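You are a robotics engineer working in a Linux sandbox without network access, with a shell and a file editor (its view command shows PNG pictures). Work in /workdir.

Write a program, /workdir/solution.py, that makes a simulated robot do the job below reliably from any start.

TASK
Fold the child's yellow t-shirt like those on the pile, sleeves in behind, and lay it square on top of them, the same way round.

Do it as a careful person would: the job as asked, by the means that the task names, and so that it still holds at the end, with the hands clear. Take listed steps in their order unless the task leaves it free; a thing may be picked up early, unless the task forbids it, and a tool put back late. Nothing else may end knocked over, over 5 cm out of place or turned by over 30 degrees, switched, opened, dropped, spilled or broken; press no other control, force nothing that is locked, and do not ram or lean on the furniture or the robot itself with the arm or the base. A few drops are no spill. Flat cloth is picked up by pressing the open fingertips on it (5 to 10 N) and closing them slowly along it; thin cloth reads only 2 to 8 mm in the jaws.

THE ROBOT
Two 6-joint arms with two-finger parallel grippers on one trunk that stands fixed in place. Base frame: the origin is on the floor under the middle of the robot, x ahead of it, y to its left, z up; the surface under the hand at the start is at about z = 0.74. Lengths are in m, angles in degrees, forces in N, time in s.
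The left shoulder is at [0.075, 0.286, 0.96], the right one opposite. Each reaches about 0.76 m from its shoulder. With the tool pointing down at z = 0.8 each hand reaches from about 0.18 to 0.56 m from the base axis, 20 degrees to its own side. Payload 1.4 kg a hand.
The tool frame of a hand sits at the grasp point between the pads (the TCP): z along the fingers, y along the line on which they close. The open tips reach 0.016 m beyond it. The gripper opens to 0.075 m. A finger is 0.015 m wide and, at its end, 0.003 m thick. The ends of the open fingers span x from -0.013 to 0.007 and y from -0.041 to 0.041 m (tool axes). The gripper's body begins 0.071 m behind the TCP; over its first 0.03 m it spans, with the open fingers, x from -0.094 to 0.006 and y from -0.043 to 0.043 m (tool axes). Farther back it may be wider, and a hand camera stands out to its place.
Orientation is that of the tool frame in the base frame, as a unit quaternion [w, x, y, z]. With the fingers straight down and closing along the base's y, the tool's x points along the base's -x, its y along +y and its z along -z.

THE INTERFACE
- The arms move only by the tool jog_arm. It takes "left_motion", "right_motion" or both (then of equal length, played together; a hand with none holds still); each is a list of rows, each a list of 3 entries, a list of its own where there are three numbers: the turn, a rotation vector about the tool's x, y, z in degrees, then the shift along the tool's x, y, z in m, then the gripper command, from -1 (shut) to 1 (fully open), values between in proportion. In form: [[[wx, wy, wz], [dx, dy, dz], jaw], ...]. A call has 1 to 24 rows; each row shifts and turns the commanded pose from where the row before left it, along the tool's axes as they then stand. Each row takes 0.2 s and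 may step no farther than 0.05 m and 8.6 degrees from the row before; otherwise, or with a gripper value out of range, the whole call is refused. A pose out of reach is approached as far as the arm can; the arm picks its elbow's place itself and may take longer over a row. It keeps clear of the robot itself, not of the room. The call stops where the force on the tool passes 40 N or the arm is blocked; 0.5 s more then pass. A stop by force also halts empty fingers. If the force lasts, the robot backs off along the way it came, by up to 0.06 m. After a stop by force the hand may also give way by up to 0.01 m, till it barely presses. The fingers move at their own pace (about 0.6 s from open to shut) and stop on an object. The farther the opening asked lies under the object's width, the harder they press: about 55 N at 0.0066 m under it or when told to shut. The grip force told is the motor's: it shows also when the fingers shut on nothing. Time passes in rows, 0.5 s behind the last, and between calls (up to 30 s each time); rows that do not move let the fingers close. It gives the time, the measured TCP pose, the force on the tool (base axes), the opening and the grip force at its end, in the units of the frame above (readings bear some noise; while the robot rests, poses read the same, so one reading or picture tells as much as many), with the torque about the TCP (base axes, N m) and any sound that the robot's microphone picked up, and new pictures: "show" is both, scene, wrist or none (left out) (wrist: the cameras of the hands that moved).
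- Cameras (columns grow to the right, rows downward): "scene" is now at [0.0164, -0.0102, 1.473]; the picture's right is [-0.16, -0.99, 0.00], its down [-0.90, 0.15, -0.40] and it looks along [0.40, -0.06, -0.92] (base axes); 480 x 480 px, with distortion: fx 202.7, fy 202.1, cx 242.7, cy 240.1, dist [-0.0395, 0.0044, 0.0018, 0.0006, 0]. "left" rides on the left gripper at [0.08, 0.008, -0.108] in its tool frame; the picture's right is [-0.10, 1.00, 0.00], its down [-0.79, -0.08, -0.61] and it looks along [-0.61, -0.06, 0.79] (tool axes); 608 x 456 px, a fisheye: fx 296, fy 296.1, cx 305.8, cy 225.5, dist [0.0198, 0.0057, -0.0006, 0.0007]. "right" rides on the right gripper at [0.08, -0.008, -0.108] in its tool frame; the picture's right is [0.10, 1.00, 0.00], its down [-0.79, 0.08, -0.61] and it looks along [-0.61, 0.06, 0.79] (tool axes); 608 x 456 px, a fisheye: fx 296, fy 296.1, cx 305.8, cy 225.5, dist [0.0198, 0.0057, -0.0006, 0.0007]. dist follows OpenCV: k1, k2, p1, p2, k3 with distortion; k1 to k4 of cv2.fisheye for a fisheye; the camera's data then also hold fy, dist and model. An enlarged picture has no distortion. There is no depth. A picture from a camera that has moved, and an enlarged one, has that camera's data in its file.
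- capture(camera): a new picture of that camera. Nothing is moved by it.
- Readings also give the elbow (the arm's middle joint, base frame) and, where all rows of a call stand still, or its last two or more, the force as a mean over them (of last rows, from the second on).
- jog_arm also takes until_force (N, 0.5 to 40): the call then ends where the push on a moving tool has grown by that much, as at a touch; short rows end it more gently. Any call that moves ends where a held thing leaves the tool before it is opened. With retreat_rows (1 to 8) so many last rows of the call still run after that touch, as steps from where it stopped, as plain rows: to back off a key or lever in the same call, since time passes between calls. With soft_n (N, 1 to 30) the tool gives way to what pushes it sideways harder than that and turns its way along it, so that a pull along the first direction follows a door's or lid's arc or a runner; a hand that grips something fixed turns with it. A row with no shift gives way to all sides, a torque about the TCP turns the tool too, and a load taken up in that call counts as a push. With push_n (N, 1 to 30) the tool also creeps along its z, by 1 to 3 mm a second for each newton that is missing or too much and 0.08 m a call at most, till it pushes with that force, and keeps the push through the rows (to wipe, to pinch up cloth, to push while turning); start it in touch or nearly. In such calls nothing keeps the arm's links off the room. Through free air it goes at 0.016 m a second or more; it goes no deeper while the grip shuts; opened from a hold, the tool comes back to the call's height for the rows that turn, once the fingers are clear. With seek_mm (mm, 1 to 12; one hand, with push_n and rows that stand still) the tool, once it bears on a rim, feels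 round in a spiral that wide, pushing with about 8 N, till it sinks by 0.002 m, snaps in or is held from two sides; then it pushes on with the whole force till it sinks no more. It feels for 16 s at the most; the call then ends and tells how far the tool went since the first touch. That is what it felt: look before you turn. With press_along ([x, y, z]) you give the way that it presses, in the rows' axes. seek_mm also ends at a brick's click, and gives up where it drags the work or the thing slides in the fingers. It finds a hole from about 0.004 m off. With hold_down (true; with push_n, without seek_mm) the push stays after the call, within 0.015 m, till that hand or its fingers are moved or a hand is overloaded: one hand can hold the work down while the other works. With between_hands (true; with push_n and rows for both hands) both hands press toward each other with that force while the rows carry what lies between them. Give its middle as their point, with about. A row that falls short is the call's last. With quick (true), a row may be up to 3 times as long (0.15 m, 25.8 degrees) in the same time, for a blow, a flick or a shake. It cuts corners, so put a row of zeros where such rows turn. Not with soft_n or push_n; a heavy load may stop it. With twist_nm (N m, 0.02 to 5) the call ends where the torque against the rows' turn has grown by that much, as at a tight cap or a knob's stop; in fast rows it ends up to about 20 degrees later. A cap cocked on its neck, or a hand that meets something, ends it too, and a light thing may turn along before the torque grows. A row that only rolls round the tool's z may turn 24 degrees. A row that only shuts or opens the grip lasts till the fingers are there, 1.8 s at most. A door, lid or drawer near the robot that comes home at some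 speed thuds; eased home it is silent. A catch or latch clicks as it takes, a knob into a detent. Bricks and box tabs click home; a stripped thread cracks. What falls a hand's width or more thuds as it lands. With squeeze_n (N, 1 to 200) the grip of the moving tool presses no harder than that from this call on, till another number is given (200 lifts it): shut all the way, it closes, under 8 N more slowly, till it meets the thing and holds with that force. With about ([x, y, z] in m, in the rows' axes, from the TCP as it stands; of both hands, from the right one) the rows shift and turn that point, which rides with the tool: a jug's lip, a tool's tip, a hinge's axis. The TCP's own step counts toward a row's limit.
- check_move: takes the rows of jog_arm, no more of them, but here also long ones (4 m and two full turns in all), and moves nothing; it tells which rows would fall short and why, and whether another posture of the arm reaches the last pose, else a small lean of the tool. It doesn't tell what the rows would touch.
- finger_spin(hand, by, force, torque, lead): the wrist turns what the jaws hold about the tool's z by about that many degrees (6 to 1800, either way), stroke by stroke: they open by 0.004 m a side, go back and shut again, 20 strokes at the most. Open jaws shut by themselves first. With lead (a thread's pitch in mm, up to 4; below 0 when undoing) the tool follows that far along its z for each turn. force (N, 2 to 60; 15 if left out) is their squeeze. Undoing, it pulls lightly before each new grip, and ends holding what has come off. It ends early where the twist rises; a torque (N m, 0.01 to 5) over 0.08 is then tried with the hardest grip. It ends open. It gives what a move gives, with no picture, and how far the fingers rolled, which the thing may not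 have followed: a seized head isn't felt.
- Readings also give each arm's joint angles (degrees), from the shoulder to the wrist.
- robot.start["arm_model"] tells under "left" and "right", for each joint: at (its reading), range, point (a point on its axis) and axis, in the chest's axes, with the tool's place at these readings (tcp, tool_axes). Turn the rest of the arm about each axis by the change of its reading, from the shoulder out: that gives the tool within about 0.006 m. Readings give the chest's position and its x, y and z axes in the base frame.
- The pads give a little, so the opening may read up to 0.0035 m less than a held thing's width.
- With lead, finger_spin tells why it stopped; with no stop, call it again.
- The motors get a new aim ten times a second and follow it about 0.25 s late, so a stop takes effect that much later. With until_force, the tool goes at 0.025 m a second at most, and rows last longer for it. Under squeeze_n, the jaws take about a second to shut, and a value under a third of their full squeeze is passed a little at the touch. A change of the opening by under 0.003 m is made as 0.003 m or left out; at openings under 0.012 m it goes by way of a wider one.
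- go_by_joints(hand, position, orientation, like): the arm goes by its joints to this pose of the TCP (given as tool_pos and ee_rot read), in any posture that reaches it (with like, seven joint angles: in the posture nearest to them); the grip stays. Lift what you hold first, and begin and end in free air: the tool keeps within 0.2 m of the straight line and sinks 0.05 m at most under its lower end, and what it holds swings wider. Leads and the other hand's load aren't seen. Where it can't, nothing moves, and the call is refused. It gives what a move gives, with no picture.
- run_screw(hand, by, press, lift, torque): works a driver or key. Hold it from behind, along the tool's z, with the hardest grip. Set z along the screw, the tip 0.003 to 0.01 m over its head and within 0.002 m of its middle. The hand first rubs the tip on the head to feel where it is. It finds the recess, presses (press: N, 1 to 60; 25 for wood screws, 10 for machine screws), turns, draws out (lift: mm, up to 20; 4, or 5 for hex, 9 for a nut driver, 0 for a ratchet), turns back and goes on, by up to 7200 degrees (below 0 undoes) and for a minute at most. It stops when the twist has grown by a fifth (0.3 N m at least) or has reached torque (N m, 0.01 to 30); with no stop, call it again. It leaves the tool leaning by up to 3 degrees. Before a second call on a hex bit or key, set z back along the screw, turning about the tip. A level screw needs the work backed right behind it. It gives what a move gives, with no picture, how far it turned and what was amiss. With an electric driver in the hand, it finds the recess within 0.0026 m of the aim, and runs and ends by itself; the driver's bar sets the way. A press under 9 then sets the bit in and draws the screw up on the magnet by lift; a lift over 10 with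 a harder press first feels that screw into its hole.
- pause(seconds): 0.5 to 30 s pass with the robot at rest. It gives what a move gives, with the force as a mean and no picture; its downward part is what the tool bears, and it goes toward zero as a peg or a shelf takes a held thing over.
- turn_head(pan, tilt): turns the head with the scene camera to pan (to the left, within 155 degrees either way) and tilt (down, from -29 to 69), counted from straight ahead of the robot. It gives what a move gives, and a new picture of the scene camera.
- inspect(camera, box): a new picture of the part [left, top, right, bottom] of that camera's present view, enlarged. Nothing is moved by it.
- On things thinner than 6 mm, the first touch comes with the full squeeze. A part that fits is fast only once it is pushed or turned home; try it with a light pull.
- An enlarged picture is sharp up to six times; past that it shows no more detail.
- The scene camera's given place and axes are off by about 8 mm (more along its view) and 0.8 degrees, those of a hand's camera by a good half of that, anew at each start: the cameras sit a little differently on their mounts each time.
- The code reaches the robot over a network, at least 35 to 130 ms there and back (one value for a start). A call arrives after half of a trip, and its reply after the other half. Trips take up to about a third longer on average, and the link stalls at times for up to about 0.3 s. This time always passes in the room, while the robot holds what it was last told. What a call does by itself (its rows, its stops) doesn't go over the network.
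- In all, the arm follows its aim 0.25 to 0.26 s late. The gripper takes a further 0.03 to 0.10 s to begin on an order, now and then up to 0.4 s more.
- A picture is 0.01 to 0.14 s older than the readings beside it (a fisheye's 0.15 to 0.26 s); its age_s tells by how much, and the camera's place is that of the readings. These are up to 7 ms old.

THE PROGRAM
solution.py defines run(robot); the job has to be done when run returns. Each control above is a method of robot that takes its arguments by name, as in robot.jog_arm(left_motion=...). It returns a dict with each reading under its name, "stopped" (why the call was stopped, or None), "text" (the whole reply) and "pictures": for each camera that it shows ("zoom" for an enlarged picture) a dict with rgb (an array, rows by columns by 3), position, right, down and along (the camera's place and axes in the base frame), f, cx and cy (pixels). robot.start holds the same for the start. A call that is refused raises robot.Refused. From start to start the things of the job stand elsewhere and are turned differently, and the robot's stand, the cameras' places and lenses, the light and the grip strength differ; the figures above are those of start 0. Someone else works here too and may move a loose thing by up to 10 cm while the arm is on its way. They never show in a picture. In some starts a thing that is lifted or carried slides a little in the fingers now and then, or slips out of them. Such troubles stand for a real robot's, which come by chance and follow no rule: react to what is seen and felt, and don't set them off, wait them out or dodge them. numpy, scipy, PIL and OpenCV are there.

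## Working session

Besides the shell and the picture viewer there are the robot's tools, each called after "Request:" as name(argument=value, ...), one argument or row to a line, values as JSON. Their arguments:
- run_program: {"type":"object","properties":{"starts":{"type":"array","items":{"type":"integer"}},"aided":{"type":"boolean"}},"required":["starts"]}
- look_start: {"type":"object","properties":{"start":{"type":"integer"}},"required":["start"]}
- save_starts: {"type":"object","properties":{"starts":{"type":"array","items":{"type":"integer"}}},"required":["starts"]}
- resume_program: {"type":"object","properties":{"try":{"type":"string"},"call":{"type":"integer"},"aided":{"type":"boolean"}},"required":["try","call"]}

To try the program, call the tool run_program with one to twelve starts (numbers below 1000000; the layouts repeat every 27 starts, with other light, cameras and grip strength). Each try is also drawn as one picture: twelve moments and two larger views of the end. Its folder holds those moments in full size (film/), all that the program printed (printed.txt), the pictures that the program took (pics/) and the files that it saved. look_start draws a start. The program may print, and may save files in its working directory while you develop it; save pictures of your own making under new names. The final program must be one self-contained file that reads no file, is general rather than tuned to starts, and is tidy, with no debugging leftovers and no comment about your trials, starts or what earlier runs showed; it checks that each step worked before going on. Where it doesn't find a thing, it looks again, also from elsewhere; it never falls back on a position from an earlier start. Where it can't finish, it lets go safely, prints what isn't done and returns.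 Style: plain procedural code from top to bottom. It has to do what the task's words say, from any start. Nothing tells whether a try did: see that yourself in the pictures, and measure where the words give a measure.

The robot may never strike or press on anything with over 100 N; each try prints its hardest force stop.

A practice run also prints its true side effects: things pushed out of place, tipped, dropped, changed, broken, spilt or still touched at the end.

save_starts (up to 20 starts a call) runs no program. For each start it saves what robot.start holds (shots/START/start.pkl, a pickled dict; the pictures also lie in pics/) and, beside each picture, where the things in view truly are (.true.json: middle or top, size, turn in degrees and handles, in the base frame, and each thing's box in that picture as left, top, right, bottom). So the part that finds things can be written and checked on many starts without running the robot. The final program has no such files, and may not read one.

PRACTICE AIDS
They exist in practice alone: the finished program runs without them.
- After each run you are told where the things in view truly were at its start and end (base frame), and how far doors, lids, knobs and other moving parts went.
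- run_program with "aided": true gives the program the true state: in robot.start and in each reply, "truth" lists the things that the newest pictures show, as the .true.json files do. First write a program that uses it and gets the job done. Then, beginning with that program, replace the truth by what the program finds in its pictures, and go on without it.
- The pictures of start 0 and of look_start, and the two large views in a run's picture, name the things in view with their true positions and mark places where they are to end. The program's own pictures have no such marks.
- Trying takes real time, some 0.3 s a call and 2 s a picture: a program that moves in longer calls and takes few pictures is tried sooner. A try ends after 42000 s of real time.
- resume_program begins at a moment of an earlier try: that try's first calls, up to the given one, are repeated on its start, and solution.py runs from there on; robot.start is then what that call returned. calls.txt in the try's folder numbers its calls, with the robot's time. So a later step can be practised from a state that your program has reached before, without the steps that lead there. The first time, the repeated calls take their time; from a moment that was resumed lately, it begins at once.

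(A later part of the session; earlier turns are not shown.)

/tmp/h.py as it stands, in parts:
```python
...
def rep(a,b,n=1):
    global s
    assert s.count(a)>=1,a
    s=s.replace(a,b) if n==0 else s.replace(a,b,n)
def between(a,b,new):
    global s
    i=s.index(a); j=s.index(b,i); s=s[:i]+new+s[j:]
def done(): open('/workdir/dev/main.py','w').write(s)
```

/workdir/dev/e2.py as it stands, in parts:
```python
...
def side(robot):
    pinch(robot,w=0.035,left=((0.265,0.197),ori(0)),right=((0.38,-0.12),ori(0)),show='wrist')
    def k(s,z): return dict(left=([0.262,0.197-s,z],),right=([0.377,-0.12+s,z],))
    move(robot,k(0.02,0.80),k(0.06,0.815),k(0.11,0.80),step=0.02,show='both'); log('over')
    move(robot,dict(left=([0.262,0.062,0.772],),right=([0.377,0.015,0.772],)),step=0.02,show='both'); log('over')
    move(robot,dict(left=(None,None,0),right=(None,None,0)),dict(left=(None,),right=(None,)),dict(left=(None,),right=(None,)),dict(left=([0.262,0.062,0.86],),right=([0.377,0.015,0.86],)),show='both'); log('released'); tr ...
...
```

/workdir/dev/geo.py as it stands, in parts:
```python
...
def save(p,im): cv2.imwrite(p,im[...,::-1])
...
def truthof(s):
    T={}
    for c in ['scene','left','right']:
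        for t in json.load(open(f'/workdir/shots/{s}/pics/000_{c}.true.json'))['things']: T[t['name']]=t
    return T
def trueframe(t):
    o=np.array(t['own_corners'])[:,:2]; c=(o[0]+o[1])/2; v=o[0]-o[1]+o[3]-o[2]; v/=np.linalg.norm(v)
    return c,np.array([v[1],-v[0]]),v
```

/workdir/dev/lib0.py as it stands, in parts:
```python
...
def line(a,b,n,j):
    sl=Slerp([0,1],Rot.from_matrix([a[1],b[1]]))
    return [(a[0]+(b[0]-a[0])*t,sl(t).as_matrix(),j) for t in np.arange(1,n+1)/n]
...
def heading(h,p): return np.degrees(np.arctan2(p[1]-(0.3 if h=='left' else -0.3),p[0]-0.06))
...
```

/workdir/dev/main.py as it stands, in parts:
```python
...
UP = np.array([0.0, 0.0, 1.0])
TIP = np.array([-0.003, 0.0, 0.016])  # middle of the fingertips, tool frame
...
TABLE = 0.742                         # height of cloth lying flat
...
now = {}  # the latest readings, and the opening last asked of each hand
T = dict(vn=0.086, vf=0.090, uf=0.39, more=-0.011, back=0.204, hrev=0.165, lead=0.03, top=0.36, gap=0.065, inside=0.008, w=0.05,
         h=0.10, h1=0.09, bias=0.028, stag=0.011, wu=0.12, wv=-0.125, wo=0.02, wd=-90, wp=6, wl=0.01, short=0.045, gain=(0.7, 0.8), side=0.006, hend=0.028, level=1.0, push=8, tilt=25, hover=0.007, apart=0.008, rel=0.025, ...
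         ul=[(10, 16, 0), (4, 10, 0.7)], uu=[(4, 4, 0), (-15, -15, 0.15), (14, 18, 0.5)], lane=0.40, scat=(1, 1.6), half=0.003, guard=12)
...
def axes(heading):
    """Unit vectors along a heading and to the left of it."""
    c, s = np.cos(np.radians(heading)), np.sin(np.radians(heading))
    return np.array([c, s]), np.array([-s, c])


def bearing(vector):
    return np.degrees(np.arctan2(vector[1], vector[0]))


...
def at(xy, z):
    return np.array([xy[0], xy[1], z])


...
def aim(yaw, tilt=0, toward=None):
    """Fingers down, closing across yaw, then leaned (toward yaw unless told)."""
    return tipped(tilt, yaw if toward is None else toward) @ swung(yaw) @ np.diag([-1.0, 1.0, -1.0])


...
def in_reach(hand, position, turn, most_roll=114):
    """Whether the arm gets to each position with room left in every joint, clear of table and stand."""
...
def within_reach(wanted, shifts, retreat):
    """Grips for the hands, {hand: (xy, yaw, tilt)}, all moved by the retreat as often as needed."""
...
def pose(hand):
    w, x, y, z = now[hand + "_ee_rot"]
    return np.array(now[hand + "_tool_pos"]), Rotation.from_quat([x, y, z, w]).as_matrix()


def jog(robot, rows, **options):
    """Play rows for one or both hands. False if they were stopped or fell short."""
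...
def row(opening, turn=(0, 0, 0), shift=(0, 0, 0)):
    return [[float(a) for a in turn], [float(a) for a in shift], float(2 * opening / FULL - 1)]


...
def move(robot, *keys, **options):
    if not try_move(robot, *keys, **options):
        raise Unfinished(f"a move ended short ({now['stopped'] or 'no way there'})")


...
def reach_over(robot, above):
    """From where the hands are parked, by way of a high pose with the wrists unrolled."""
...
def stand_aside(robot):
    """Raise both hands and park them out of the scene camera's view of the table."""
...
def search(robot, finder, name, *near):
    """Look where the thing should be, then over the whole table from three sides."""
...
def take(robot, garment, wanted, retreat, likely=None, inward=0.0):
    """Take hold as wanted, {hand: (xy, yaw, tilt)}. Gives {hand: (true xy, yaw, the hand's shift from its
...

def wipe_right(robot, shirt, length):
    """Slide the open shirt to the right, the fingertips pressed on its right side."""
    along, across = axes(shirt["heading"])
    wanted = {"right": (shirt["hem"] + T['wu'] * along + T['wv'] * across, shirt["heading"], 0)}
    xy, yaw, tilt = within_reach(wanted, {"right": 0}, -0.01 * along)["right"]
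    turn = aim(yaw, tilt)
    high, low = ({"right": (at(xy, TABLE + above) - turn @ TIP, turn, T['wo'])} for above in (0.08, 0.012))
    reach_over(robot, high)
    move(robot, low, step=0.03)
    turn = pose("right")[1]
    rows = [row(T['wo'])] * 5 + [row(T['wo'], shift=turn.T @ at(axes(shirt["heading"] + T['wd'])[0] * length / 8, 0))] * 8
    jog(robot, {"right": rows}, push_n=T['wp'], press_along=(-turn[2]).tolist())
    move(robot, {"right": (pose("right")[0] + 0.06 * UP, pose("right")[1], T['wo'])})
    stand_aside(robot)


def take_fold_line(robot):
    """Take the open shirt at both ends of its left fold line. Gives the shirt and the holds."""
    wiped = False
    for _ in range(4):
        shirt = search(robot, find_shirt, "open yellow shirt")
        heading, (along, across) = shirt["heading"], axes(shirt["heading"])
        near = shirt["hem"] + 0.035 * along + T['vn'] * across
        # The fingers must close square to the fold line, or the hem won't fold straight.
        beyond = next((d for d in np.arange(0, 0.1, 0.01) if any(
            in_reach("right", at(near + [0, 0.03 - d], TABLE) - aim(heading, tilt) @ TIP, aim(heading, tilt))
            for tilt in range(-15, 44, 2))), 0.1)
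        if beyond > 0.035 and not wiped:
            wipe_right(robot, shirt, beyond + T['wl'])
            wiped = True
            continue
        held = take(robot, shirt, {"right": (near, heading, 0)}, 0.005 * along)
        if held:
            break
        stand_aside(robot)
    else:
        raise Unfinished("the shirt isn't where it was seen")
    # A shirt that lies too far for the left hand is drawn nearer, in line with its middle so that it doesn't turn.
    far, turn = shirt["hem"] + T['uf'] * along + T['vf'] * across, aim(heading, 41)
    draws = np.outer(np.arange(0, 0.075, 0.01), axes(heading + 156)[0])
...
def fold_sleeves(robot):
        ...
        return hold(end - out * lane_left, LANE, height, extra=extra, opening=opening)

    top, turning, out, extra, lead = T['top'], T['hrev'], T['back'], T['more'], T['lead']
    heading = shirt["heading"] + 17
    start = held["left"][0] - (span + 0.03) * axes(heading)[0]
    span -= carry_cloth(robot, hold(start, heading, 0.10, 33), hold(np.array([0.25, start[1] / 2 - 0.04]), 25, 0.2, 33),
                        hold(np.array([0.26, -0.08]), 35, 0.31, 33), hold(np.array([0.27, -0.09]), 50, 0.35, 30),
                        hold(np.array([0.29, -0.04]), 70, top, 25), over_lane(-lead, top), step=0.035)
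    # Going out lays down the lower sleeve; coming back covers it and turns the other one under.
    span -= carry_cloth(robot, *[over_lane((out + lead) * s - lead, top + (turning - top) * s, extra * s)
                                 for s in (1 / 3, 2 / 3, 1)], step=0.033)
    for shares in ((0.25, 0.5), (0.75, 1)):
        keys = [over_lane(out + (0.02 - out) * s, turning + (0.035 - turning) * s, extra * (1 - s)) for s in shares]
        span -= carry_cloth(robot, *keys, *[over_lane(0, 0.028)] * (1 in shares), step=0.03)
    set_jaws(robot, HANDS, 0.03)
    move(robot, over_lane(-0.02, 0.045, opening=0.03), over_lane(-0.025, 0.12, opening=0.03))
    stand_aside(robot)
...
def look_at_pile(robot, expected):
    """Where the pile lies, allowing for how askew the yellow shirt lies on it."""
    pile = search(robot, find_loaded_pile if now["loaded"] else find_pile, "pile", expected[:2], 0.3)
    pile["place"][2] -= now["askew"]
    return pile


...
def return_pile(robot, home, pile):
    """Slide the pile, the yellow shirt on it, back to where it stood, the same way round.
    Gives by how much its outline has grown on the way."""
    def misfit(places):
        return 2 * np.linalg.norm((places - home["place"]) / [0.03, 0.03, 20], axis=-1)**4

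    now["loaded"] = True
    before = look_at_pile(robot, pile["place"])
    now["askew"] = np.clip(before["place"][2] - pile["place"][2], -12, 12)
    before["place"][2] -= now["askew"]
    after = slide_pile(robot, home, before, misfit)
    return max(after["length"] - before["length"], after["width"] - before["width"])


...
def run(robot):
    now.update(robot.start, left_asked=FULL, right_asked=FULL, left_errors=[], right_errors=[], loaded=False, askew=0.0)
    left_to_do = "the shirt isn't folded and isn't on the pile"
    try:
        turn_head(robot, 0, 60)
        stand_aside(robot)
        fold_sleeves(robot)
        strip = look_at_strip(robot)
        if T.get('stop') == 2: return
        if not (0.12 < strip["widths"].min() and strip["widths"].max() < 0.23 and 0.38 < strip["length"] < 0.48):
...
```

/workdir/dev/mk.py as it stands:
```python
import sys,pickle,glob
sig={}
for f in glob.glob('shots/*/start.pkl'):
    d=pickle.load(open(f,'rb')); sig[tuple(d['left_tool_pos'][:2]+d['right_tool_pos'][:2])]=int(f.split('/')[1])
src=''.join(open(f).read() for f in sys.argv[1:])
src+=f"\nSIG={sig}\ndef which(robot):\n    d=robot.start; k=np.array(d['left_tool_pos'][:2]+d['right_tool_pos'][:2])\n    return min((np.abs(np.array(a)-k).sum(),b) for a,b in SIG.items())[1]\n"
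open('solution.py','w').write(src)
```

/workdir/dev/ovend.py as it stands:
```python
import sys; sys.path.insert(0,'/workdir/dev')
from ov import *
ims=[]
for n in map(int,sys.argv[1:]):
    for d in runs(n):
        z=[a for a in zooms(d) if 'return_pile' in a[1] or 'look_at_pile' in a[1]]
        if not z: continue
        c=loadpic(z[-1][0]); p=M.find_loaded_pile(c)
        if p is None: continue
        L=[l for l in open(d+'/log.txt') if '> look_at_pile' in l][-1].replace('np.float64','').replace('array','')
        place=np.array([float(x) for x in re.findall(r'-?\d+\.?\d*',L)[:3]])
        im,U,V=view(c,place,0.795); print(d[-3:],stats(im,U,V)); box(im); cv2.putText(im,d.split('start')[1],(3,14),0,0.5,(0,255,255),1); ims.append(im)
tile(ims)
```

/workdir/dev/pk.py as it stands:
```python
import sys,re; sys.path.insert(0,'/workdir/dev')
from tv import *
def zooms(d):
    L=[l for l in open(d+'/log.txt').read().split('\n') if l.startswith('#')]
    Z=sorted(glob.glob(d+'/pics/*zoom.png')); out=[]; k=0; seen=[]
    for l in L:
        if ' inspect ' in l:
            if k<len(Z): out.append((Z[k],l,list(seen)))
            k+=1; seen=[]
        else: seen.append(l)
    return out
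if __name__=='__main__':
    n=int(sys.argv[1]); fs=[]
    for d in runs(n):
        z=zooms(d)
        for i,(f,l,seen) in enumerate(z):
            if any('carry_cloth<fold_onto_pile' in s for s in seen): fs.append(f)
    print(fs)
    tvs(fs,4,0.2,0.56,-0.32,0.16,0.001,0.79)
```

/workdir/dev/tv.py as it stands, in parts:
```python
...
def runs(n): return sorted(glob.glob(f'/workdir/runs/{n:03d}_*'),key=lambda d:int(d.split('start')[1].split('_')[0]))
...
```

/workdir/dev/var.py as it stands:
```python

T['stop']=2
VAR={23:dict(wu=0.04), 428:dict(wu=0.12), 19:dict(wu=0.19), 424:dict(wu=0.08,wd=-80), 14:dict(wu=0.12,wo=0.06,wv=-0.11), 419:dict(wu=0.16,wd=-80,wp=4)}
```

View /tmp/a.png

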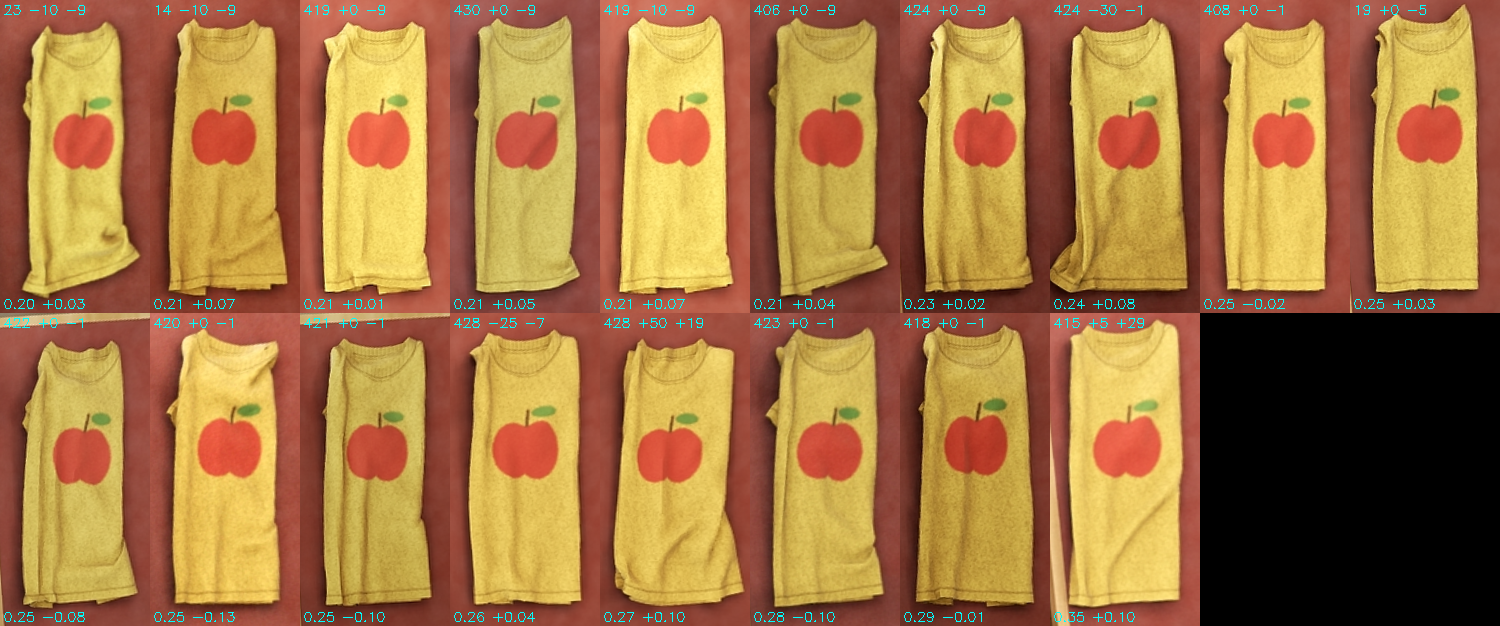

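```bash
cd /workdir; cat > dev/g11.py <<'E'
import sys; sys.path.insert(0,'/workdir/dev')
from ov import *
rows=[]
for n in map(int,sys.argv[1:]):
  for d in runs(n):
    L=open(d+'/log.txt').read().split('\n'); num=lambda l:[float(x) for x in re.findall(r'-?\d+\.?\d*',l)]
    he=[num(l) for l in L if '> hand_error' in l][:2]
    if len(he)<2: continue
    idx=[i for i,l in enumerate(L) if 'carry_cloth<fold_sleeves' in l]; out=[]
    for i in idx:
        a={L[i+k].split()[0]:num(L[i+k]) for k in (1,2)}; b=np.array(a['l'][:3])-a['r'][:3]; sp=np.linalg.norm(b)
        out.append(f"{sp*1000:.0f}/{(np.array(a['r'][9:12])-a['l'][9:12])@b/sp/2:+.1f}")
    tens=[float(l.split()[-1]) for l in L if '> carry_cloth' in l][:3]
    rows.append((he[1][1]-he[0][1],f"run{n} {d.split('start')[1]:4s} dy {he[1][1]-he[0][1]:+3.0f} R {he[0][0]:+3.0f} {he[0][1]:+3.0f} L {he[1][0]:+3.0f} {he[1][1]:+3.0f} relief {[round(t*1000) for t in tens]} "+' '.join(out)))
for r in sorted(rows): print(r[1])
E
python3 dev/g11.py 42 43 44
```

```text
run42 431  dy  -5 R  +9 -11 L +16 -16 relief [] 358/+0.1 359/-0.1 357/+0.6 359/+2.6
run44 424  dy  -5 R  +7  -2 L +16  -7 relief [0, 0, 0] 358/+0.8 357/-0.1 361/+1.0 358/+0.5 360/+3.7
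run43 430  dy  -4 R  -6 +12 L +20  +8 relief [0, 0, 6] 354/+0.4 353/+0.3 360/+0.4 356/+2.4 358/+3.8
run42 410  dy  +1 R  +8  +0 L +18  +1 relief [] 362/-0.3 355/+0.7 359/+1.7
run43 424  dy  +1 R  -7  -7 L +15  -6 relief [13, 5, 0] 348/+1.7 348/+2.0 352/+2.7 348/+1.8 346/+4.5
run44 19   dy  +1 R  +9 -13 L +16 -12 relief [0, 0, 0] 360/+0.9 352/-1.2 358/-0.0 356/-1.0 362/+1.8
run43 418  dy  +2 R  +2 +12 L +11 +14 relief [0, 0, 0] 360/+0.9 366/-1.0 354/-1.0 351/-1.4 365/+1.2
run43 420  dy  +2 R  -5  -4 L  +5  -2 relief [20, 11, 0] 349/+2.9 345/+3.0 351/+4.3 341/+0.9 337/+4.3
run43 423  dy  +2 R  +3  -7 L  +8  -5 relief [0, 0, 0] 354/+1.5 355/+0.6 360/-0.2 357/+0.6 361/+3.5
run43 415  dy  +3 R +12  +0 L +22  +3 relief [0, 0, 0] 350/+0.5 357/-0.2 359/+1.3 354/+1.0 360/+3.6
run42 419  dy  +5 R  +7  -9 L +34  -4 relief [] 350/+0.4 350/+1.0 356/+2.8 354/+4.6
run42 416  dy  +6 R -23  +6 L  -3 +12 relief [] 355/+1.8 355/-0.5 360/-0.7 359/+0.2 358/+1.4
run42 406  dy  +7 R  -0 -13 L +25  -6 relief [] 345/+2.6 346/+2.9 353/+4.3 350/+5.6
run42 423  dy  +7 R  +3  -8 L  -0  -1 relief [] 304/-0.2 310/+0.1 309/-0.7 311/+2.3
run43 406  dy  +8 R  -1 -14 L +24  -6 relief [0, 16, 8] 347/+2.4 348/+1.5 361/+5.5 351/+3.5 350/+4.6
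run44 419  dy  +9 R  -1  -7 L +18  +2 relief [0, 0, 0] 356/+0.7 358/-0.4 354/-0.8 354/+0.6 361/+2.7
run43 419  dy +10 R  +8  -8 L +26  +2 relief [0, 0, 0] 355/-0.3 355/+0.1 357/-0.1 354/+0.5 361/+2.9
run44 14   dy +16 R  -0 -14 L  +5  +2 relief [0, 0, 0] 361/-1.3 362/-0.8 352/-0.9 352/-2.1 364/+1.4
run42 417  dy +19 R  +7 -26 L +15  -7 relief [] 349/+0.5 349/+1.0 360/+1.6 360/+5.4
run43 422  dy +20 R -35  +1 L -37 +21 relief [0, 0, 0] 324/+0.1 331/-0.5 329/-1.8 323/+0.1 333/+2.5
run43 408  dy +22 R -12  -9 L +12 +13 relief [0, 14, 2] 346/+1.5 348/+0.8 358/+4.5 348/+2.1 350/+5.0
run43 421  dy +22 R  -8 -12 L  -9 +10 relief [0, 0, 7] 352/+0.5 351/-0.1 359/+1.1 357/+2.9 358/+4.6
run42 408  dy +23 R -12 -10 L +15 +13 relief [] 348/+1.4 350/+0.3 358/+3.0 354/+4.7
run42 421  dy +25 R  -9 -14 L -11 +11 relief [] 345/+0.4 344/-0.2 349/+1.4 351/+4.3
run42 412  dy +28 R +10 -13 L +20 +15 relief [] 352/+0.1 354/-0.1 359/+1.7 357/+4.4
run42 425  dy +30 R +18 -26 L +18  +4 relief [] 355/+0.9 354/-0.1 356/+0.5 364/+0.2 361/+3.4
run43 428  dy +36 R +26 -37 L +41  -1 relief [0, 33, 9] 335/+1.2 330/+1.5 352/+7.7 337/+3.7 333/+6.0
run44 428  dy +36 R +24 -41 L +31  -5 relief [27, 6, 6] 344/+1.2 341/+3.7 349/+3.0 339/+3.0 338/+4.2
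run42 428  dy +37 R +24 -39 L +39  -2 relief [] 335/+1.7 328/+2.6 336/+3.3 324/+5.8
run44 23   dy +37 R  -4 -41 L +17  -4 relief [34, 13, 6] 332/+2.1 333/+3.4 341/+4.8 326/+3.0 324/+3.8
```

```bash
cd /workdir; python3 - <<'E'
exec(open('/workdir/dev/h.py').read())
between('def wipe_right(','''        held = take(robot, shirt, {"right"''','''def wipe_right(robot, shirt, length):
    """Slide the open shirt to the right, the fingertips pressed on its right side."""
    along, across = axes(shirt["heading"])
    wanted = {"right": (shirt["hem"] + 0.17 * along - 0.125 * across, shirt["heading"], 0)}
    xy, yaw, tilt = within_reach(wanted, {"right": 0}, -0.01 * along)["right"]
    turn, opening = aim(yaw, tilt), 0.02
    high, low = ({"right": (at(xy, TABLE + above) - turn @ TIP, turn, opening)} for above in (0.08, 0.012))
    reach_over(robot, high)
    move(robot, low, step=0.03)
    turn, stroke = pose("right")[1], at(length * axes(shirt["heading"] - 85)[0], 0)
    rows = [row(opening)] * 5 + [row(opening, shift=turn.T @ stroke / 8)] * 8
    jog(robot, {"right": rows}, push_n=6, press_along=(-turn[2]).tolist())
    move(robot, {"right": (pose("right")[0] + 0.06 * UP, turn, opening)})
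    stand_aside(robot)


def too_far_left(xy, heading):
    """By how much, with some to spare, for the right hand to pinch there square to a heading."""
    turns = [aim(heading, tilt) for tilt in range(-15, 44, 2)]
    for beyond in np.arange(0, 0.08, 0.01):
        if any(in_reach("right", at(xy + [0, 0.045 - beyond], TABLE) - turn @ TIP, turn) for turn in turns):
            break
    return beyond


def take_fold_line(robot):
    """Take the open shirt at both ends of its left fold line. Gives the shirt and the holds."""
    for attempt in range(4):
        shirt = search(robot, find_shirt, "open yellow shirt")
        heading, (along, across) = shirt["heading"], axes(shirt["heading"])
        near = shirt["hem"] + 0.035 * along + T['vn'] * across
        beyond = too_far_left(near, heading)
        if beyond > (0.025, 0.045, 1, 1)[attempt]:  # pinched askew, the hem wouldn't fold straight
            wipe_right(robot, shirt, beyond + 0.005)
            continue
''')
rep(" wu=0.12, wv=-0.125, wo=0.02, wd=-90, wp=6, wl=0.01,","")
rep('''    # Going out lays down the lower sleeve''','''    span = min(span, np.linalg.norm(pose("left")[0] - pose("right")[0]) - 0.002)
    # Going out lays down the lower sleeve''')
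rep('''    pile["place"][2] -= now["askew"]
    return pile
''','''    pile["place"][2] -= now["askew"][2]
    pile["place"][:2] -= now["askew"][:2] @ np.array(axes(pile["place"][2]))
    return pile
''')
rep('''    now["askew"] = np.clip(before["place"][2] - pile["place"][2], -12, 12)
    before["place"][2] -= now["askew"]
''','''    off = before["place"] - pile["place"]
    now["askew"] = np.clip([*(np.array(axes(pile["place"][2])) @ off[:2]), off[2]], [-0.015, -0.015, -12], [0.015, 0.015, 12])
    before = look_at_pile(robot, pile["place"])
''')
rep("[0.03, 0.03, 20]","[0.027, 0.027, 19]")
rep("askew=0.0)","askew=np.zeros(3))")
done()
E
printf '\nVAR={}\n' > dev/var.py; python3 dev/mk.py dev/main.py dev/var.py dev/wrap.py; python3 dev/dry2.py 23 4 -e -v | tail -5; python3 - <<'E'
import sys; sys.path.insert(0,'/workdir/dev')
import numpy as np, main as M
from geo import truthof,trueframe
for n in range(27):
    c,u,v=trueframe(truthof(n)['yellow t-shirt']); hd=M.bearing(u); a,b=M.axes(hd); print(n,round(M.too_far_left(c+0.035*a+0.086*b,hd),2),end=' | ')
E
cp dev/main.py dev/main_045.py
```

```text
Done: the shirt is folded and lies square on the pile.
23 [ 0.37 -0.26] 10 t 259 bad 0  r[ 0.39 -0.33 31.35] r[ 0.35 -0.29 59.26] r[ 0.37 -0.2  86.2 ] r[ 0.39 -0.16 70.  ] r[ 0.33 -0.1  29.19] r[ 0.36 -0.23 -0.5 ] r[ 0.37 -0.26  9.47]
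Done: the shirt is folded and lies square on the pile.
4 [ 0.42 -0.44] -15 t 220 bad 0  r[ 0.35 -0.3  61.2 ] r[ 0.38 -0.19 84.44] r[ 0.36 -0.27 80.21] r[ 0.4  -0.21 53.16] r[  0.44  -0.39 -21.99] r[  0.43  -0.44 -14.83]
0 0.0 | 1 0.03 | 2 0.0 | 3 0.0 | 4 0.0 | 5 0.0 | 6 0.0 | 7 0.0 | 8 0.02 | 9 0.0 | 10 0.01 | 11 0.0 | 12 0.0 | 13 0.0 | 14 0.06 | 15 0.0 | 16 0.0 | 17 0.0 | 18 0.0 | 19 0.07 | 20 0.0 | 21 0.0 | 22 0.0 | 23 0.07 | 24 0.0 | 25 0.03 | 26 0.0 | 
```

Request:
run_program(
  starts=[594,595,597,599,604,605,607,608,610,613,617,620],
)

```text
start 594: the program ran to its end; ended at 350 s after 163 calls; force stops 0; side effects: none; picture: runs/045_start594/film.png
truly, at the start (base frame, m): yellow t-shirt middle [0.4, -0.06, 0.742], its own corners (two of the hem, then the upper outer ends) [[0.169, 0.107, 0.742], [0.168, -0.226, 0.742], [0.514, -0.313, 0.743], [0.515, 0.192, 0.743]], the middle of its top edge [0.603, -0.06, 0.742], 100% lying open; folded teal t-shirt middle [0.407, -0.523, 0.771], turned -80.0 degrees; folded white t-shirt middle [0.418, -0.511, 0.75], turned -83.0 degrees
truly, at the end (base frame, m): yellow t-shirt middle [0.398, -0.505, 0.792], its own corners (two of the hem, then the upper outer ends) [[0.533, -0.459, 0.785], [0.528, -0.601, 0.781], [0.407, -0.42, 0.781], [0.426, -0.53, 0.797]], the middle of its top edge [0.476, -0.451, 0.792], 31% lying open; folded teal t-shirt middle [0.411, -0.509, 0.771], turned -88.0 degrees; folded white t-shirt middle [0.416, -0.498, 0.75], turned -84.0 degrees
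Not done: the shirt is on the pile, but an edge is 2.8 cm off.

start 595: the program ran to its end; ended at 334 s after 154 calls; force stops 0; side effects: none; picture: runs/045_start595/film.png
truly, at the start (base frame, m): yellow t-shirt middle [0.452, 0.035, 0.742], its own corners (two of the hem, then the upper outer ends) [[0.225, 0.208, 0.742], [0.216, -0.125, 0.742], [0.559, -0.22, 0.743], [0.574, 0.284, 0.743]], the middle of its top edge [0.655, 0.029, 0.742], 100% lying open; folded teal t-shirt middle [0.369, -0.397, 0.771], turned -93.0 degrees; folded white t-shirt middle [0.379, -0.397, 0.75], turned -96.0 degrees
truly, at the end (base frame, m): yellow t-shirt middle [0.341, -0.389, 0.794], its own corners (two of the hem, then the upper outer ends) [[0.457, -0.365, 0.793], [0.449, -0.428, 0.787], [0.362, -0.33, 0.79], [0.382, -0.438, 0.796]], the middle of its top edge [0.446, -0.38, 0.793], 26% lying open; folded teal t-shirt middle [0.351, -0.391, 0.771], turned -90.0 degrees; folded white t-shirt middle [0.355, -0.391, 0.75], turned -92.0 degrees
Done: the shirt is folded and lies square on the pile.

start 597: the program ran to its end; ended at 348 s after 172 calls; force stops 0; side effects: none; picture: runs/045_start597/film.png
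truly, at the start (base frame, m): yellow t-shirt middle [0.488, -0.017, 0.742], its own corners (two of the hem, then the upper outer ends) [[0.255, 0.147, 0.742], [0.258, -0.186, 0.742], [0.605, -0.268, 0.743], [0.6, 0.237, 0.743]], the middle of its top edge [0.691, -0.015, 0.742], 100% lying open; folded teal t-shirt middle [0.354, -0.462, 0.771], turned -87.0 degrees; folded white t-shirt middle [0.365, -0.457, 0.75], turned -90.0 degrees
truly, at the end (base frame, m): yellow t-shirt middle [0.334, -0.458, 0.796], its own corners (two of the hem, then the upper outer ends) [[0.438, -0.428, 0.787], [0.428, -0.496, 0.79], [0.369, -0.4, 0.79], [0.384, -0.51, 0.799]], the middle of its top edge [0.44, -0.448, 0.792], 25% lying open; folded teal t-shirt middle [0.338, -0.465, 0.771], turned -89.0 degrees; folded white t-shirt middle [0.345, -0.463, 0.75], turned -89.0 degrees
Done: the shirt is folded and lies square on the pile.

start 599: the program ran to its end; ended at 323 s after 147 calls; force stops 0; side effects: none; picture: runs/045_start599/film.png
truly, at the start (base frame, m): yellow t-shirt middle [0.438, -0.013, 0.742], its own corners (two of the hem, then the upper outer ends) [[0.196, 0.137, 0.742], [0.219, -0.195, 0.742], [0.57, -0.256, 0.743], [0.535, 0.247, 0.743]], the middle of its top edge [0.64, 0.002, 0.742], 100% lying open; folded teal t-shirt middle [0.441, -0.393, 0.771], turned -65.0 degrees; folded white t-shirt middle [0.448, -0.387, 0.75], turned -68.0 degrees
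truly, at the end (base frame, m): yellow t-shirt middle [0.434, -0.389, 0.794], its own corners (two of the hem, then the upper outer ends) [[0.539, -0.318, 0.794], [0.565, -0.399, 0.792], [0.432, -0.323, 0.791], [0.472, -0.422, 0.801]], the middle of its top edge [0.517, -0.335, 0.799], 29% lying open; folded teal t-shirt middle [0.444, -0.387, 0.771], turned -70.0 degrees
Done: the shirt is folded and lies square on the pile.

start 604: the program ran to its end; ended at 535 s after 261 calls; force stops 0; side effects: none; picture: runs/045_start604/film.png
truly, at the start (base frame, m): yellow t-shirt middle [0.556, 0.097, 0.742], its own corners (two of the hem, then the upper outer ends) [[0.318, 0.254, 0.742], [0.332, -0.078, 0.742], [0.681, -0.15, 0.743], [0.66, 0.354, 0.742]], the middle of its top edge [0.759, 0.106, 0.742], 100% lying open; folded teal t-shirt middle [0.554, -0.328, 0.771], turned -111.0 degrees
truly, at the end (base frame, m): yellow t-shirt middle [0.546, -0.311, 0.795], its own corners (two of the hem, then the upper outer ends) [[0.654, -0.337, 0.788], [0.622, -0.38, 0.792], [0.616, -0.296, 0.798], [0.541, -0.38, 0.799]], the middle of its top edge [0.633, -0.372, 0.794], 25% lying open
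Done: the shirt is folded and lies square on the pile.

start 605: the program ran to its end; ended at 401 s after 182 calls; force stops 0; side effects: none; picture: runs/045_start605/film.png
truly, at the start (base frame, m): yellow t-shirt middle [0.444, -0.122, 0.742], its own corners (two of the hem, then the upper outer ends) [[0.21, 0.041, 0.742], [0.215, -0.292, 0.742], [0.562, -0.373, 0.743], [0.555, 0.132, 0.743]], the middle of its top edge [0.647, -0.119, 0.742], 100% lying open; folded teal t-shirt middle [0.414, -0.578, 0.771], turned -70.0 degrees; folded white t-shirt middle [0.423, -0.569, 0.75], turned -72.0 degrees
truly, at the end (base frame, m): yellow t-shirt middle [0.416, -0.564, 0.795], its own corners (two of the hem, then the upper outer ends) [[0.524, -0.508, 0.784], [0.537, -0.576, 0.786], [0.419, -0.497, 0.789], [0.429, -0.609, 0.798]], the middle of its top edge [0.517, -0.56, 0.794], 26% lying open; folded teal t-shirt middle [0.406, -0.565, 0.771], turned -81.0 degrees; folded white t-shirt middle [0.409, -0.557, 0.75], turned -89.0 degrees
Done: the shirt is folded and lies square on the pile.

start 607: the program ran to its end; ended at 330 s after 149 calls; force stops 0; side effects: none; picture: runs/045_start607/film.png
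truly, at the start (base frame, m): yellow t-shirt middle [0.511, -0.014, 0.742], its own corners (two of the hem, then the upper outer ends) [[0.284, 0.158, 0.742], [0.275, -0.174, 0.742], [0.618, -0.269, 0.742], [0.632, 0.235, 0.743]], the middle of its top edge [0.714, -0.019, 0.742], 100% lying open; folded teal t-shirt middle [0.418, -0.441, 0.771], turned -101.0 degrees; folded white t-shirt middle [0.428, -0.443, 0.75], turned -104.0 degrees
truly, at the end (base frame, m): yellow t-shirt middle [0.399, -0.423, 0.795], its own corners (two of the hem, then the upper outer ends) [[0.531, -0.434, 0.792], [0.468, -0.508, 0.791], [0.479, -0.395, 0.798], [0.414, -0.479, 0.796]], the middle of its top edge [0.5, -0.432, 0.799], 28% lying open; folded teal t-shirt middle [0.409, -0.422, 0.771], turned -112.0 degrees; folded white t-shirt middle [0.418, -0.422, 0.75], turned -109.0 degrees
Done: the shirt is folded and lies square on the pile.

start 608: the program ran to its end; ended at 434 s after 212 calls; force stops 0; side effects: none; picture: runs/045_start608/film.png
truly, at the start (base frame, m): yellow t-shirt middle [0.443, 0.071, 0.742], its own corners (two of the hem, then the upper outer ends) [[0.217, 0.244, 0.742], [0.207, -0.089, 0.742], [0.55, -0.185, 0.743], [0.564, 0.32, 0.743]], the middle of its top edge [0.646, 0.065, 0.742], 100% lying open; folded teal t-shirt middle [0.434, -0.3, 0.771], turned -87.0 degrees; folded white t-shirt middle [0.445, -0.294, 0.75], turned -90.0 degrees
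truly, at the end (base frame, m): yellow t-shirt middle [0.428, -0.3, 0.795], its own corners (two of the hem, then the upper outer ends) [[0.542, -0.271, 0.799], [0.549, -0.32, 0.793], [0.417, -0.247, 0.791], [0.468, -0.35, 0.797]], the middle of its top edge [0.525, -0.281, 0.799], 26% lying open
Done: the shirt is folded and lies square on the pile.

start 610: the program ran to its end; ended at 428 s after 199 calls; force stops 0; side effects: none; picture: runs/045_start610/film.png
truly, at the start (base frame, m): yellow t-shirt middle [0.496, -0.105, 0.742], its own corners (two of the hem, then the upper outer ends) [[0.265, 0.063, 0.742], [0.264, -0.27, 0.742], [0.609, -0.358, 0.743], [0.612, 0.147, 0.743]], the middle of its top edge [0.699, -0.106, 0.742], 100% lying open; folded teal t-shirt middle [0.443, -0.538, 0.771], turned -94.0 degrees; folded white t-shirt middle [0.453, -0.539, 0.75], turned -97.0 degrees
truly, at the end (base frame, m): yellow t-shirt middle [0.413, -0.524, 0.794], its own corners (two of the hem, then the upper outer ends) [[0.526, -0.526, 0.795], [0.509, -0.59, 0.792], [0.458, -0.466, 0.791], [0.438, -0.584, 0.799]], the middle of its top edge [0.519, -0.54, 0.797], 27% lying open; folded teal t-shirt middle [0.421, -0.524, 0.771], turned -98.0 degrees; folded white t-shirt middle [0.427, -0.532, 0.75], turned -100.0 degrees
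Done: the shirt is folded and lies square on the pile.

start 613: the program ran to its end; ended at 320 s after 146 calls; force stops 0; side effects: none; picture: runs/045_start613/film.png
truly, at the start (base frame, m): yellow t-shirt middle [0.477, 0.081, 0.742], its own corners (two of the hem, then the upper outer ends) [[0.243, 0.244, 0.742], [0.248, -0.089, 0.742], [0.595, -0.17, 0.743], [0.588, 0.335, 0.743]], the middle of its top edge [0.68, 0.084, 0.742], 100% lying open; folded teal t-shirt middle [0.538, -0.354, 0.771], turned -66.0 degrees; folded white t-shirt middle [0.545, -0.348, 0.75], turned -68.0 degrees
truly, at the end (base frame, m): yellow t-shirt middle [0.506, -0.347, 0.795], its own corners (two of the hem, then the upper outer ends) [[0.605, -0.256, 0.793], [0.629, -0.346, 0.789], [0.488, -0.308, 0.799], [0.56, -0.391, 0.803]], the middle of its top edge [0.588, -0.279, 0.799], 27% lying open
Done: the shirt is folded and lies square on the pile.

start 617: the program ran to its end; ended at 36 s after 20 calls; force stops 0; side effects: none; picture: runs/045_start617/film.png
truly, at the start (base frame, m): yellow t-shirt middle [0.484, 0.096, 0.742], its own corners (two of the hem, then the upper outer ends) [[0.258, 0.27, 0.742], [0.247, -0.062, 0.742], [0.59, -0.16, 0.743], [0.607, 0.344, 0.743]], the middle of its top edge [0.687, 0.089, 0.742], 100% lying open; folded teal t-shirt middle [0.366, -0.262, 0.771], turned -80.0 degrees; folded white t-shirt middle [0.377, -0.25, 0.75], turned -83.0 degrees
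truly, at the end (base frame, m): yellow t-shirt middle [0.468, 0.042, 0.742], its own corners (two of the hem, then the upper outer ends) [[0.239, 0.204, 0.742], [0.24, -0.129, 0.742], [0.588, -0.207, 0.741], [0.574, 0.297, 0.743]], the middle of its top edge [0.669, 0.047, 0.742], 100% lying open; folded teal t-shirt middle [0.366, -0.262, 0.771], turned -80.0 degrees
Not done: the shirt isn't folded and isn't on the pile (a move ended short (no way there)).

start 620: the program ran to its end; ended at 368 s after 173 calls; force stops 0; side effects: none; picture: runs/045_start620/film.png
truly, at the start (base frame, m): yellow t-shirt middle [0.416, -0.076, 0.742], its own corners (two of the hem, then the upper outer ends) [[0.183, 0.088, 0.742], [0.186, -0.245, 0.742], [0.533, -0.327, 0.743], [0.528, 0.178, 0.743]], the middle of its top edge [0.619, -0.074, 0.742], 100% lying open; folded teal t-shirt middle [0.474, -0.469, 0.771], turned -115.0 degrees; folded white t-shirt middle [0.482, -0.465, 0.75], turned -118.0 degrees
truly, at the end (base frame, m): yellow t-shirt middle [0.445, -0.447, 0.796], its own corners (two of the hem, then the upper outer ends) [[0.56, -0.454, 0.794], [0.54, -0.509, 0.794], [0.505, -0.4, 0.791], [0.437, -0.492, 0.794]], the middle of its top edge [0.553, -0.472, 0.797], 26% lying open; folded teal t-shirt middle [0.444, -0.455, 0.771], turned -109.0 degrees; folded white t-shirt middle [0.448, -0.454, 0.75], turned -112.0 degrees
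Done: the shirt is folded and lies square on the pile.
```

```bash
cd /workdir; python3 dev/ov.py 45 | cut -c1-170; cp /tmp/a.png /tmp/b.png; python3 dev/ovend.py 45 | cut -c1-170; python3 - <<'E'
from PIL import Image
a,b=Image.open('/tmp/b.png'),Image.open('/tmp/a.png'); c=Image.new('RGB',(max(a.width,b.width),a.height+b.height)); c.paste(a,(0,0)); c.paste(b,(0,a.height)); c.save('/tmp/a.png')
E
tail -32 runs/045_start617/log.txt | cut -c1-200
```

```text
594 strip hd -1 hem u 183 v -7 | u -123..123 v 126..-110 L 246 W 236 fold l/r -123 -72 sides@fold [  90. -100.] @sh [ 104. -109.] apple v -19
595 strip hd +4 hem u 175 v +10 | u -112..115 v 106..-99 L 227 W 205 fold l/r -112 -110 sides@fold [ 80. -90.] @sh [105. -98.] apple v -9
597 strip hd -4 hem u 187 v -0 | u -113..120 v 105..-93 L 233 W 198 fold l/r -113 -107 sides@fold [ 84. -82.] @sh [104. -91.] apple v -12
599 strip hd -4 hem u 190 v -6 | u -111..115 v 104..-104 L 226 W 208 fold l/r -111 -108 sides@fold [ 80. -96.] @sh [ 100. -103.] apple v -7
604 strip hd +8 hem u 167 v +17 | u -106..118 v 91..-103 L 224 W 194 fold l/r -99 -106 sides@fold [ 82. -88.] @sh [  86. -101.] apple v -8
605 strip hd -3 hem u 183 v -6 | u -96..130 v 100..-97 L 226 W 197 fold l/r -94 -95 sides@fold [ 83. -87.] @sh [ 91. -95.] apple v -10
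607 strip hd -3 hem u 175 v -6 | u -118..114 v 111..-105 L 232 W 216 fold l/r -113 -117 sides@fold [ 79. -92.] @sh [110. -99.] apple v -12
608 strip hd -1 hem u 192 v -8 | u -107..118 v 97..-92 L 225 W 189 fold l/r -106 -105 sides@fold [ 83. -91.] @sh [ 96. -81.] apple v -10
610 strip hd +2 hem u 179 v +11 | u -116..109 v 97..-102 L 225 W 199 fold l/r -107 -116 sides@fold [ 87. -89.] @sh [  95. -100.] apple v -3
613 strip hd -4 hem u 181 v -6 | u -109..117 v 100..-100 L 226 W 200 fold l/r -109 -105 sides@fold [ 73. -92.] @sh [ 99. -99.] apple v -7
620 strip hd +2 hem u 181 v +1 | u -111..123 v 104..-84 L 234 W 188 fold l/r -111 -104 sides@fold [ 80. -83.] @sh [101. -81.] apple v -6
594 u -126..111 v 131..-109 L 237 W 240 fold l/r -126 -54 sides@fold [ 100. -106.] @sh [  88. -108.] apple v -27
595 u -113..110 v 105..-98 L 223 W 203 fold l/r -113 -109 sides@fold [ 79. -93.] @sh [103. -97.] apple v -12
597 u -115..113 v 108..-92 L 228 W 200 fold l/r -115 -103 sides@fold [ 83. -85.] @sh [107. -90.] apple v -18
599 u -113..110 v 108..-101 L 223 W 209 fold l/r -113 -109 sides@fold [  82. -100.] @sh [101. -97.] apple v -11
604 u -100..125 v 83..-100 L 225 W 183 fold l/r -97 -99 sides@fold [ 78. -82.] @sh [ 81. -95.] apple v -5
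605 u -91..131 v 106..-99 L 222 W 205 fold l/r -91 -84 sides@fold [ 88. -94.] @sh [ 98. -95.] apple v -13
607 u -122..115 v 105..-104 L 237 W 209 fold l/r -117 -122 sides@fold [ 80. -92.] @sh [101. -95.] apple v -10
608 u -110..120 v 100..-92 L 230 W 192 fold l/r -110 -99 sides@fold [ 80. -91.] @sh [ 96. -79.] apple v -13
610 u -123..108 v 99..-103 L 231 W 202 fold l/r -119 -121 sides@fold [ 89. -89.] @sh [  96. -100.] apple v -2
613 u -107..116 v 100..-97 L 223 W 197 fold l/r -107 -106 sides@fold [ 76. -94.] @sh [ 99. -96.] apple v -9
620 u -115..127 v 102..-85 L 242 W 187 fold l/r -115 -101 sides@fold [ 79. -85.] @sh [101. -80.] apple v -6
     r p=[0.284 0.111 0.884] e=[21. 23. 21.] rot=[ 6. -3.  1.] F=[-3.0, -3.7, -1.4] w=50.2
#12 jog_arm reach_over<take<take_fold_line t=27.1 real=154
     r p=[0.295 0.176 0.862] e=[16. 25. -1.] rot=[ 7. -4. -0.] F=[-2.0, -3.3, -1.5] w=50.2
#13 jog_arm let_go t=27.9 real=156
     l p=[0.151 0.602 1.018] e=[  1.   1. -43.] rot=[ 1. -0. -0.] F=[-0.8, -1.4, -0.7] w=75.0
     r p=[0.297 0.182 0.861] e=[  2.   6. -61.] rot=[ 1. -0. -1.] F=[-2.1, -2.8, -1.4] w=50.2
     TEXT left hand out of reach, approached as far as the arm can: row 1 (row 1: joint 4 at its end (1 is at the shoulder); short by 0.012 m and 0.0 degrees) | right hand out of reach, approached as 
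#14 jog_arm let_go t=28.6 real=158
     l p=[0.151 0.599 1.019] e=[  1.  -1. -42.] rot=[ 0. -0. -0.] F=[0.8, -0.8, -1.2] w=75.0
     r p=[0.299 0.184 0.865] e=[  4.   8. -57.] rot=[ 2. -1. -1.] F=[0.1, 0.4, -1.9] w=50.2
     TEXT left hand out of reach, approached as far as the arm can: row 1 (row 1: joint 4 at its end (1 is at the shoulder); short by 0.02 m and 0.0 degrees) | right hand out of reach, approached as f
#15 jog_arm let_go t=29.4 real=159
     l p=[0.151 0.599 1.019] e=[  1.  -1. -42.] rot=[ 0. -0. -0.] F=[-0.1, -0.6, -1.7] w=75.0
     r p=[0.294 0.177 0.866] e=[ -1.   2. -56.] rot=[ 0.  0. -1.] F=[0.7, 1.2, -1.7] w=50.2
     TEXT left hand out of reach, approached as far as the arm can: row 1 (row 1: joint 4 at its end (1 is at the shoulder); short by 0.021 m and 0.0 degrees) | right hand out of reach, approached as 
#16 jog_arm let_go t=30.2 real=162
     l p=[0.15  0.599 1.019] e=[  0.  -2. -42.] rot=[ 0. -0. -0.] F=[0.5, 0.3, -0.1] w=75.0
     r p=[0.296 0.18  0.871] e=[  1.   4. -51.] rot=[ 1. -0. -1.] F=[-2.1, -1.7, -2.8] w=50.2
     TEXT left hand out of reach, approached as far as the arm can: row 1 (row 1: joint 4 at its end (1 is at the shoulder); short by 0.021 m and 0.0 degrees) | right hand out of reach, approached as 
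#17 jog_arm stand_aside<let_go t=31.1 real=164
     l p=[0.15  0.597 1.016] e=[-0. -3. 16.] rot=[-0.  0.  0.] F=[1.1, 2.6, 0.8] w=75.0
     r p=[0.294 0.172 0.878] e=[ 144.  772. -122.] rot=[12. -7. 73.] F=[-2.9, -4.3, -1.1] w=50.2
     TEXT right hand out of reach, approached as far as the arm can: row 1 (row 1: joint 4 at its end (1 is at the shoulder); short by 0.009 m and 4.0 degrees)
#18 jog_arm stand_aside<let_go t=33.5 real=170
     l p=[0.15  0.599 1.01 ] e=[ 0. -1. 10.] rot=[0. 0. 0.] F=[-0.3, 1.8, 0.2] w=75.0
     r p=[ 0.224 -0.218  1.006] e=[ 74. 382.   7.] rot=[-1.  4. 38.] F=[1.2, 0.4, 1.1] w=50.2
     TEXT right hand out of reach, approached as far as the arm can: row 9 (row 9: joint 4 at its end (1 is at the shoulder); short by 0.044 m and 4.0 degrees)
#19 jog_arm stand_aside<let_go t=35.7 real=176
     l p=[0.151 0.599 1.   ] e=[ 1. -1. -0.] rot=[-0. -0. -0.] F=[0.0, 1.0, 0.9] w=75.0
     r p=[ 0.145 -0.609  1.007] e=[-5. -9.  7.] rot=[-2.  2.  0.] F=[-1.3, 1.9, -0.5] w=50.2
#20 inspect look t=None real=177
END 35.7 177
```

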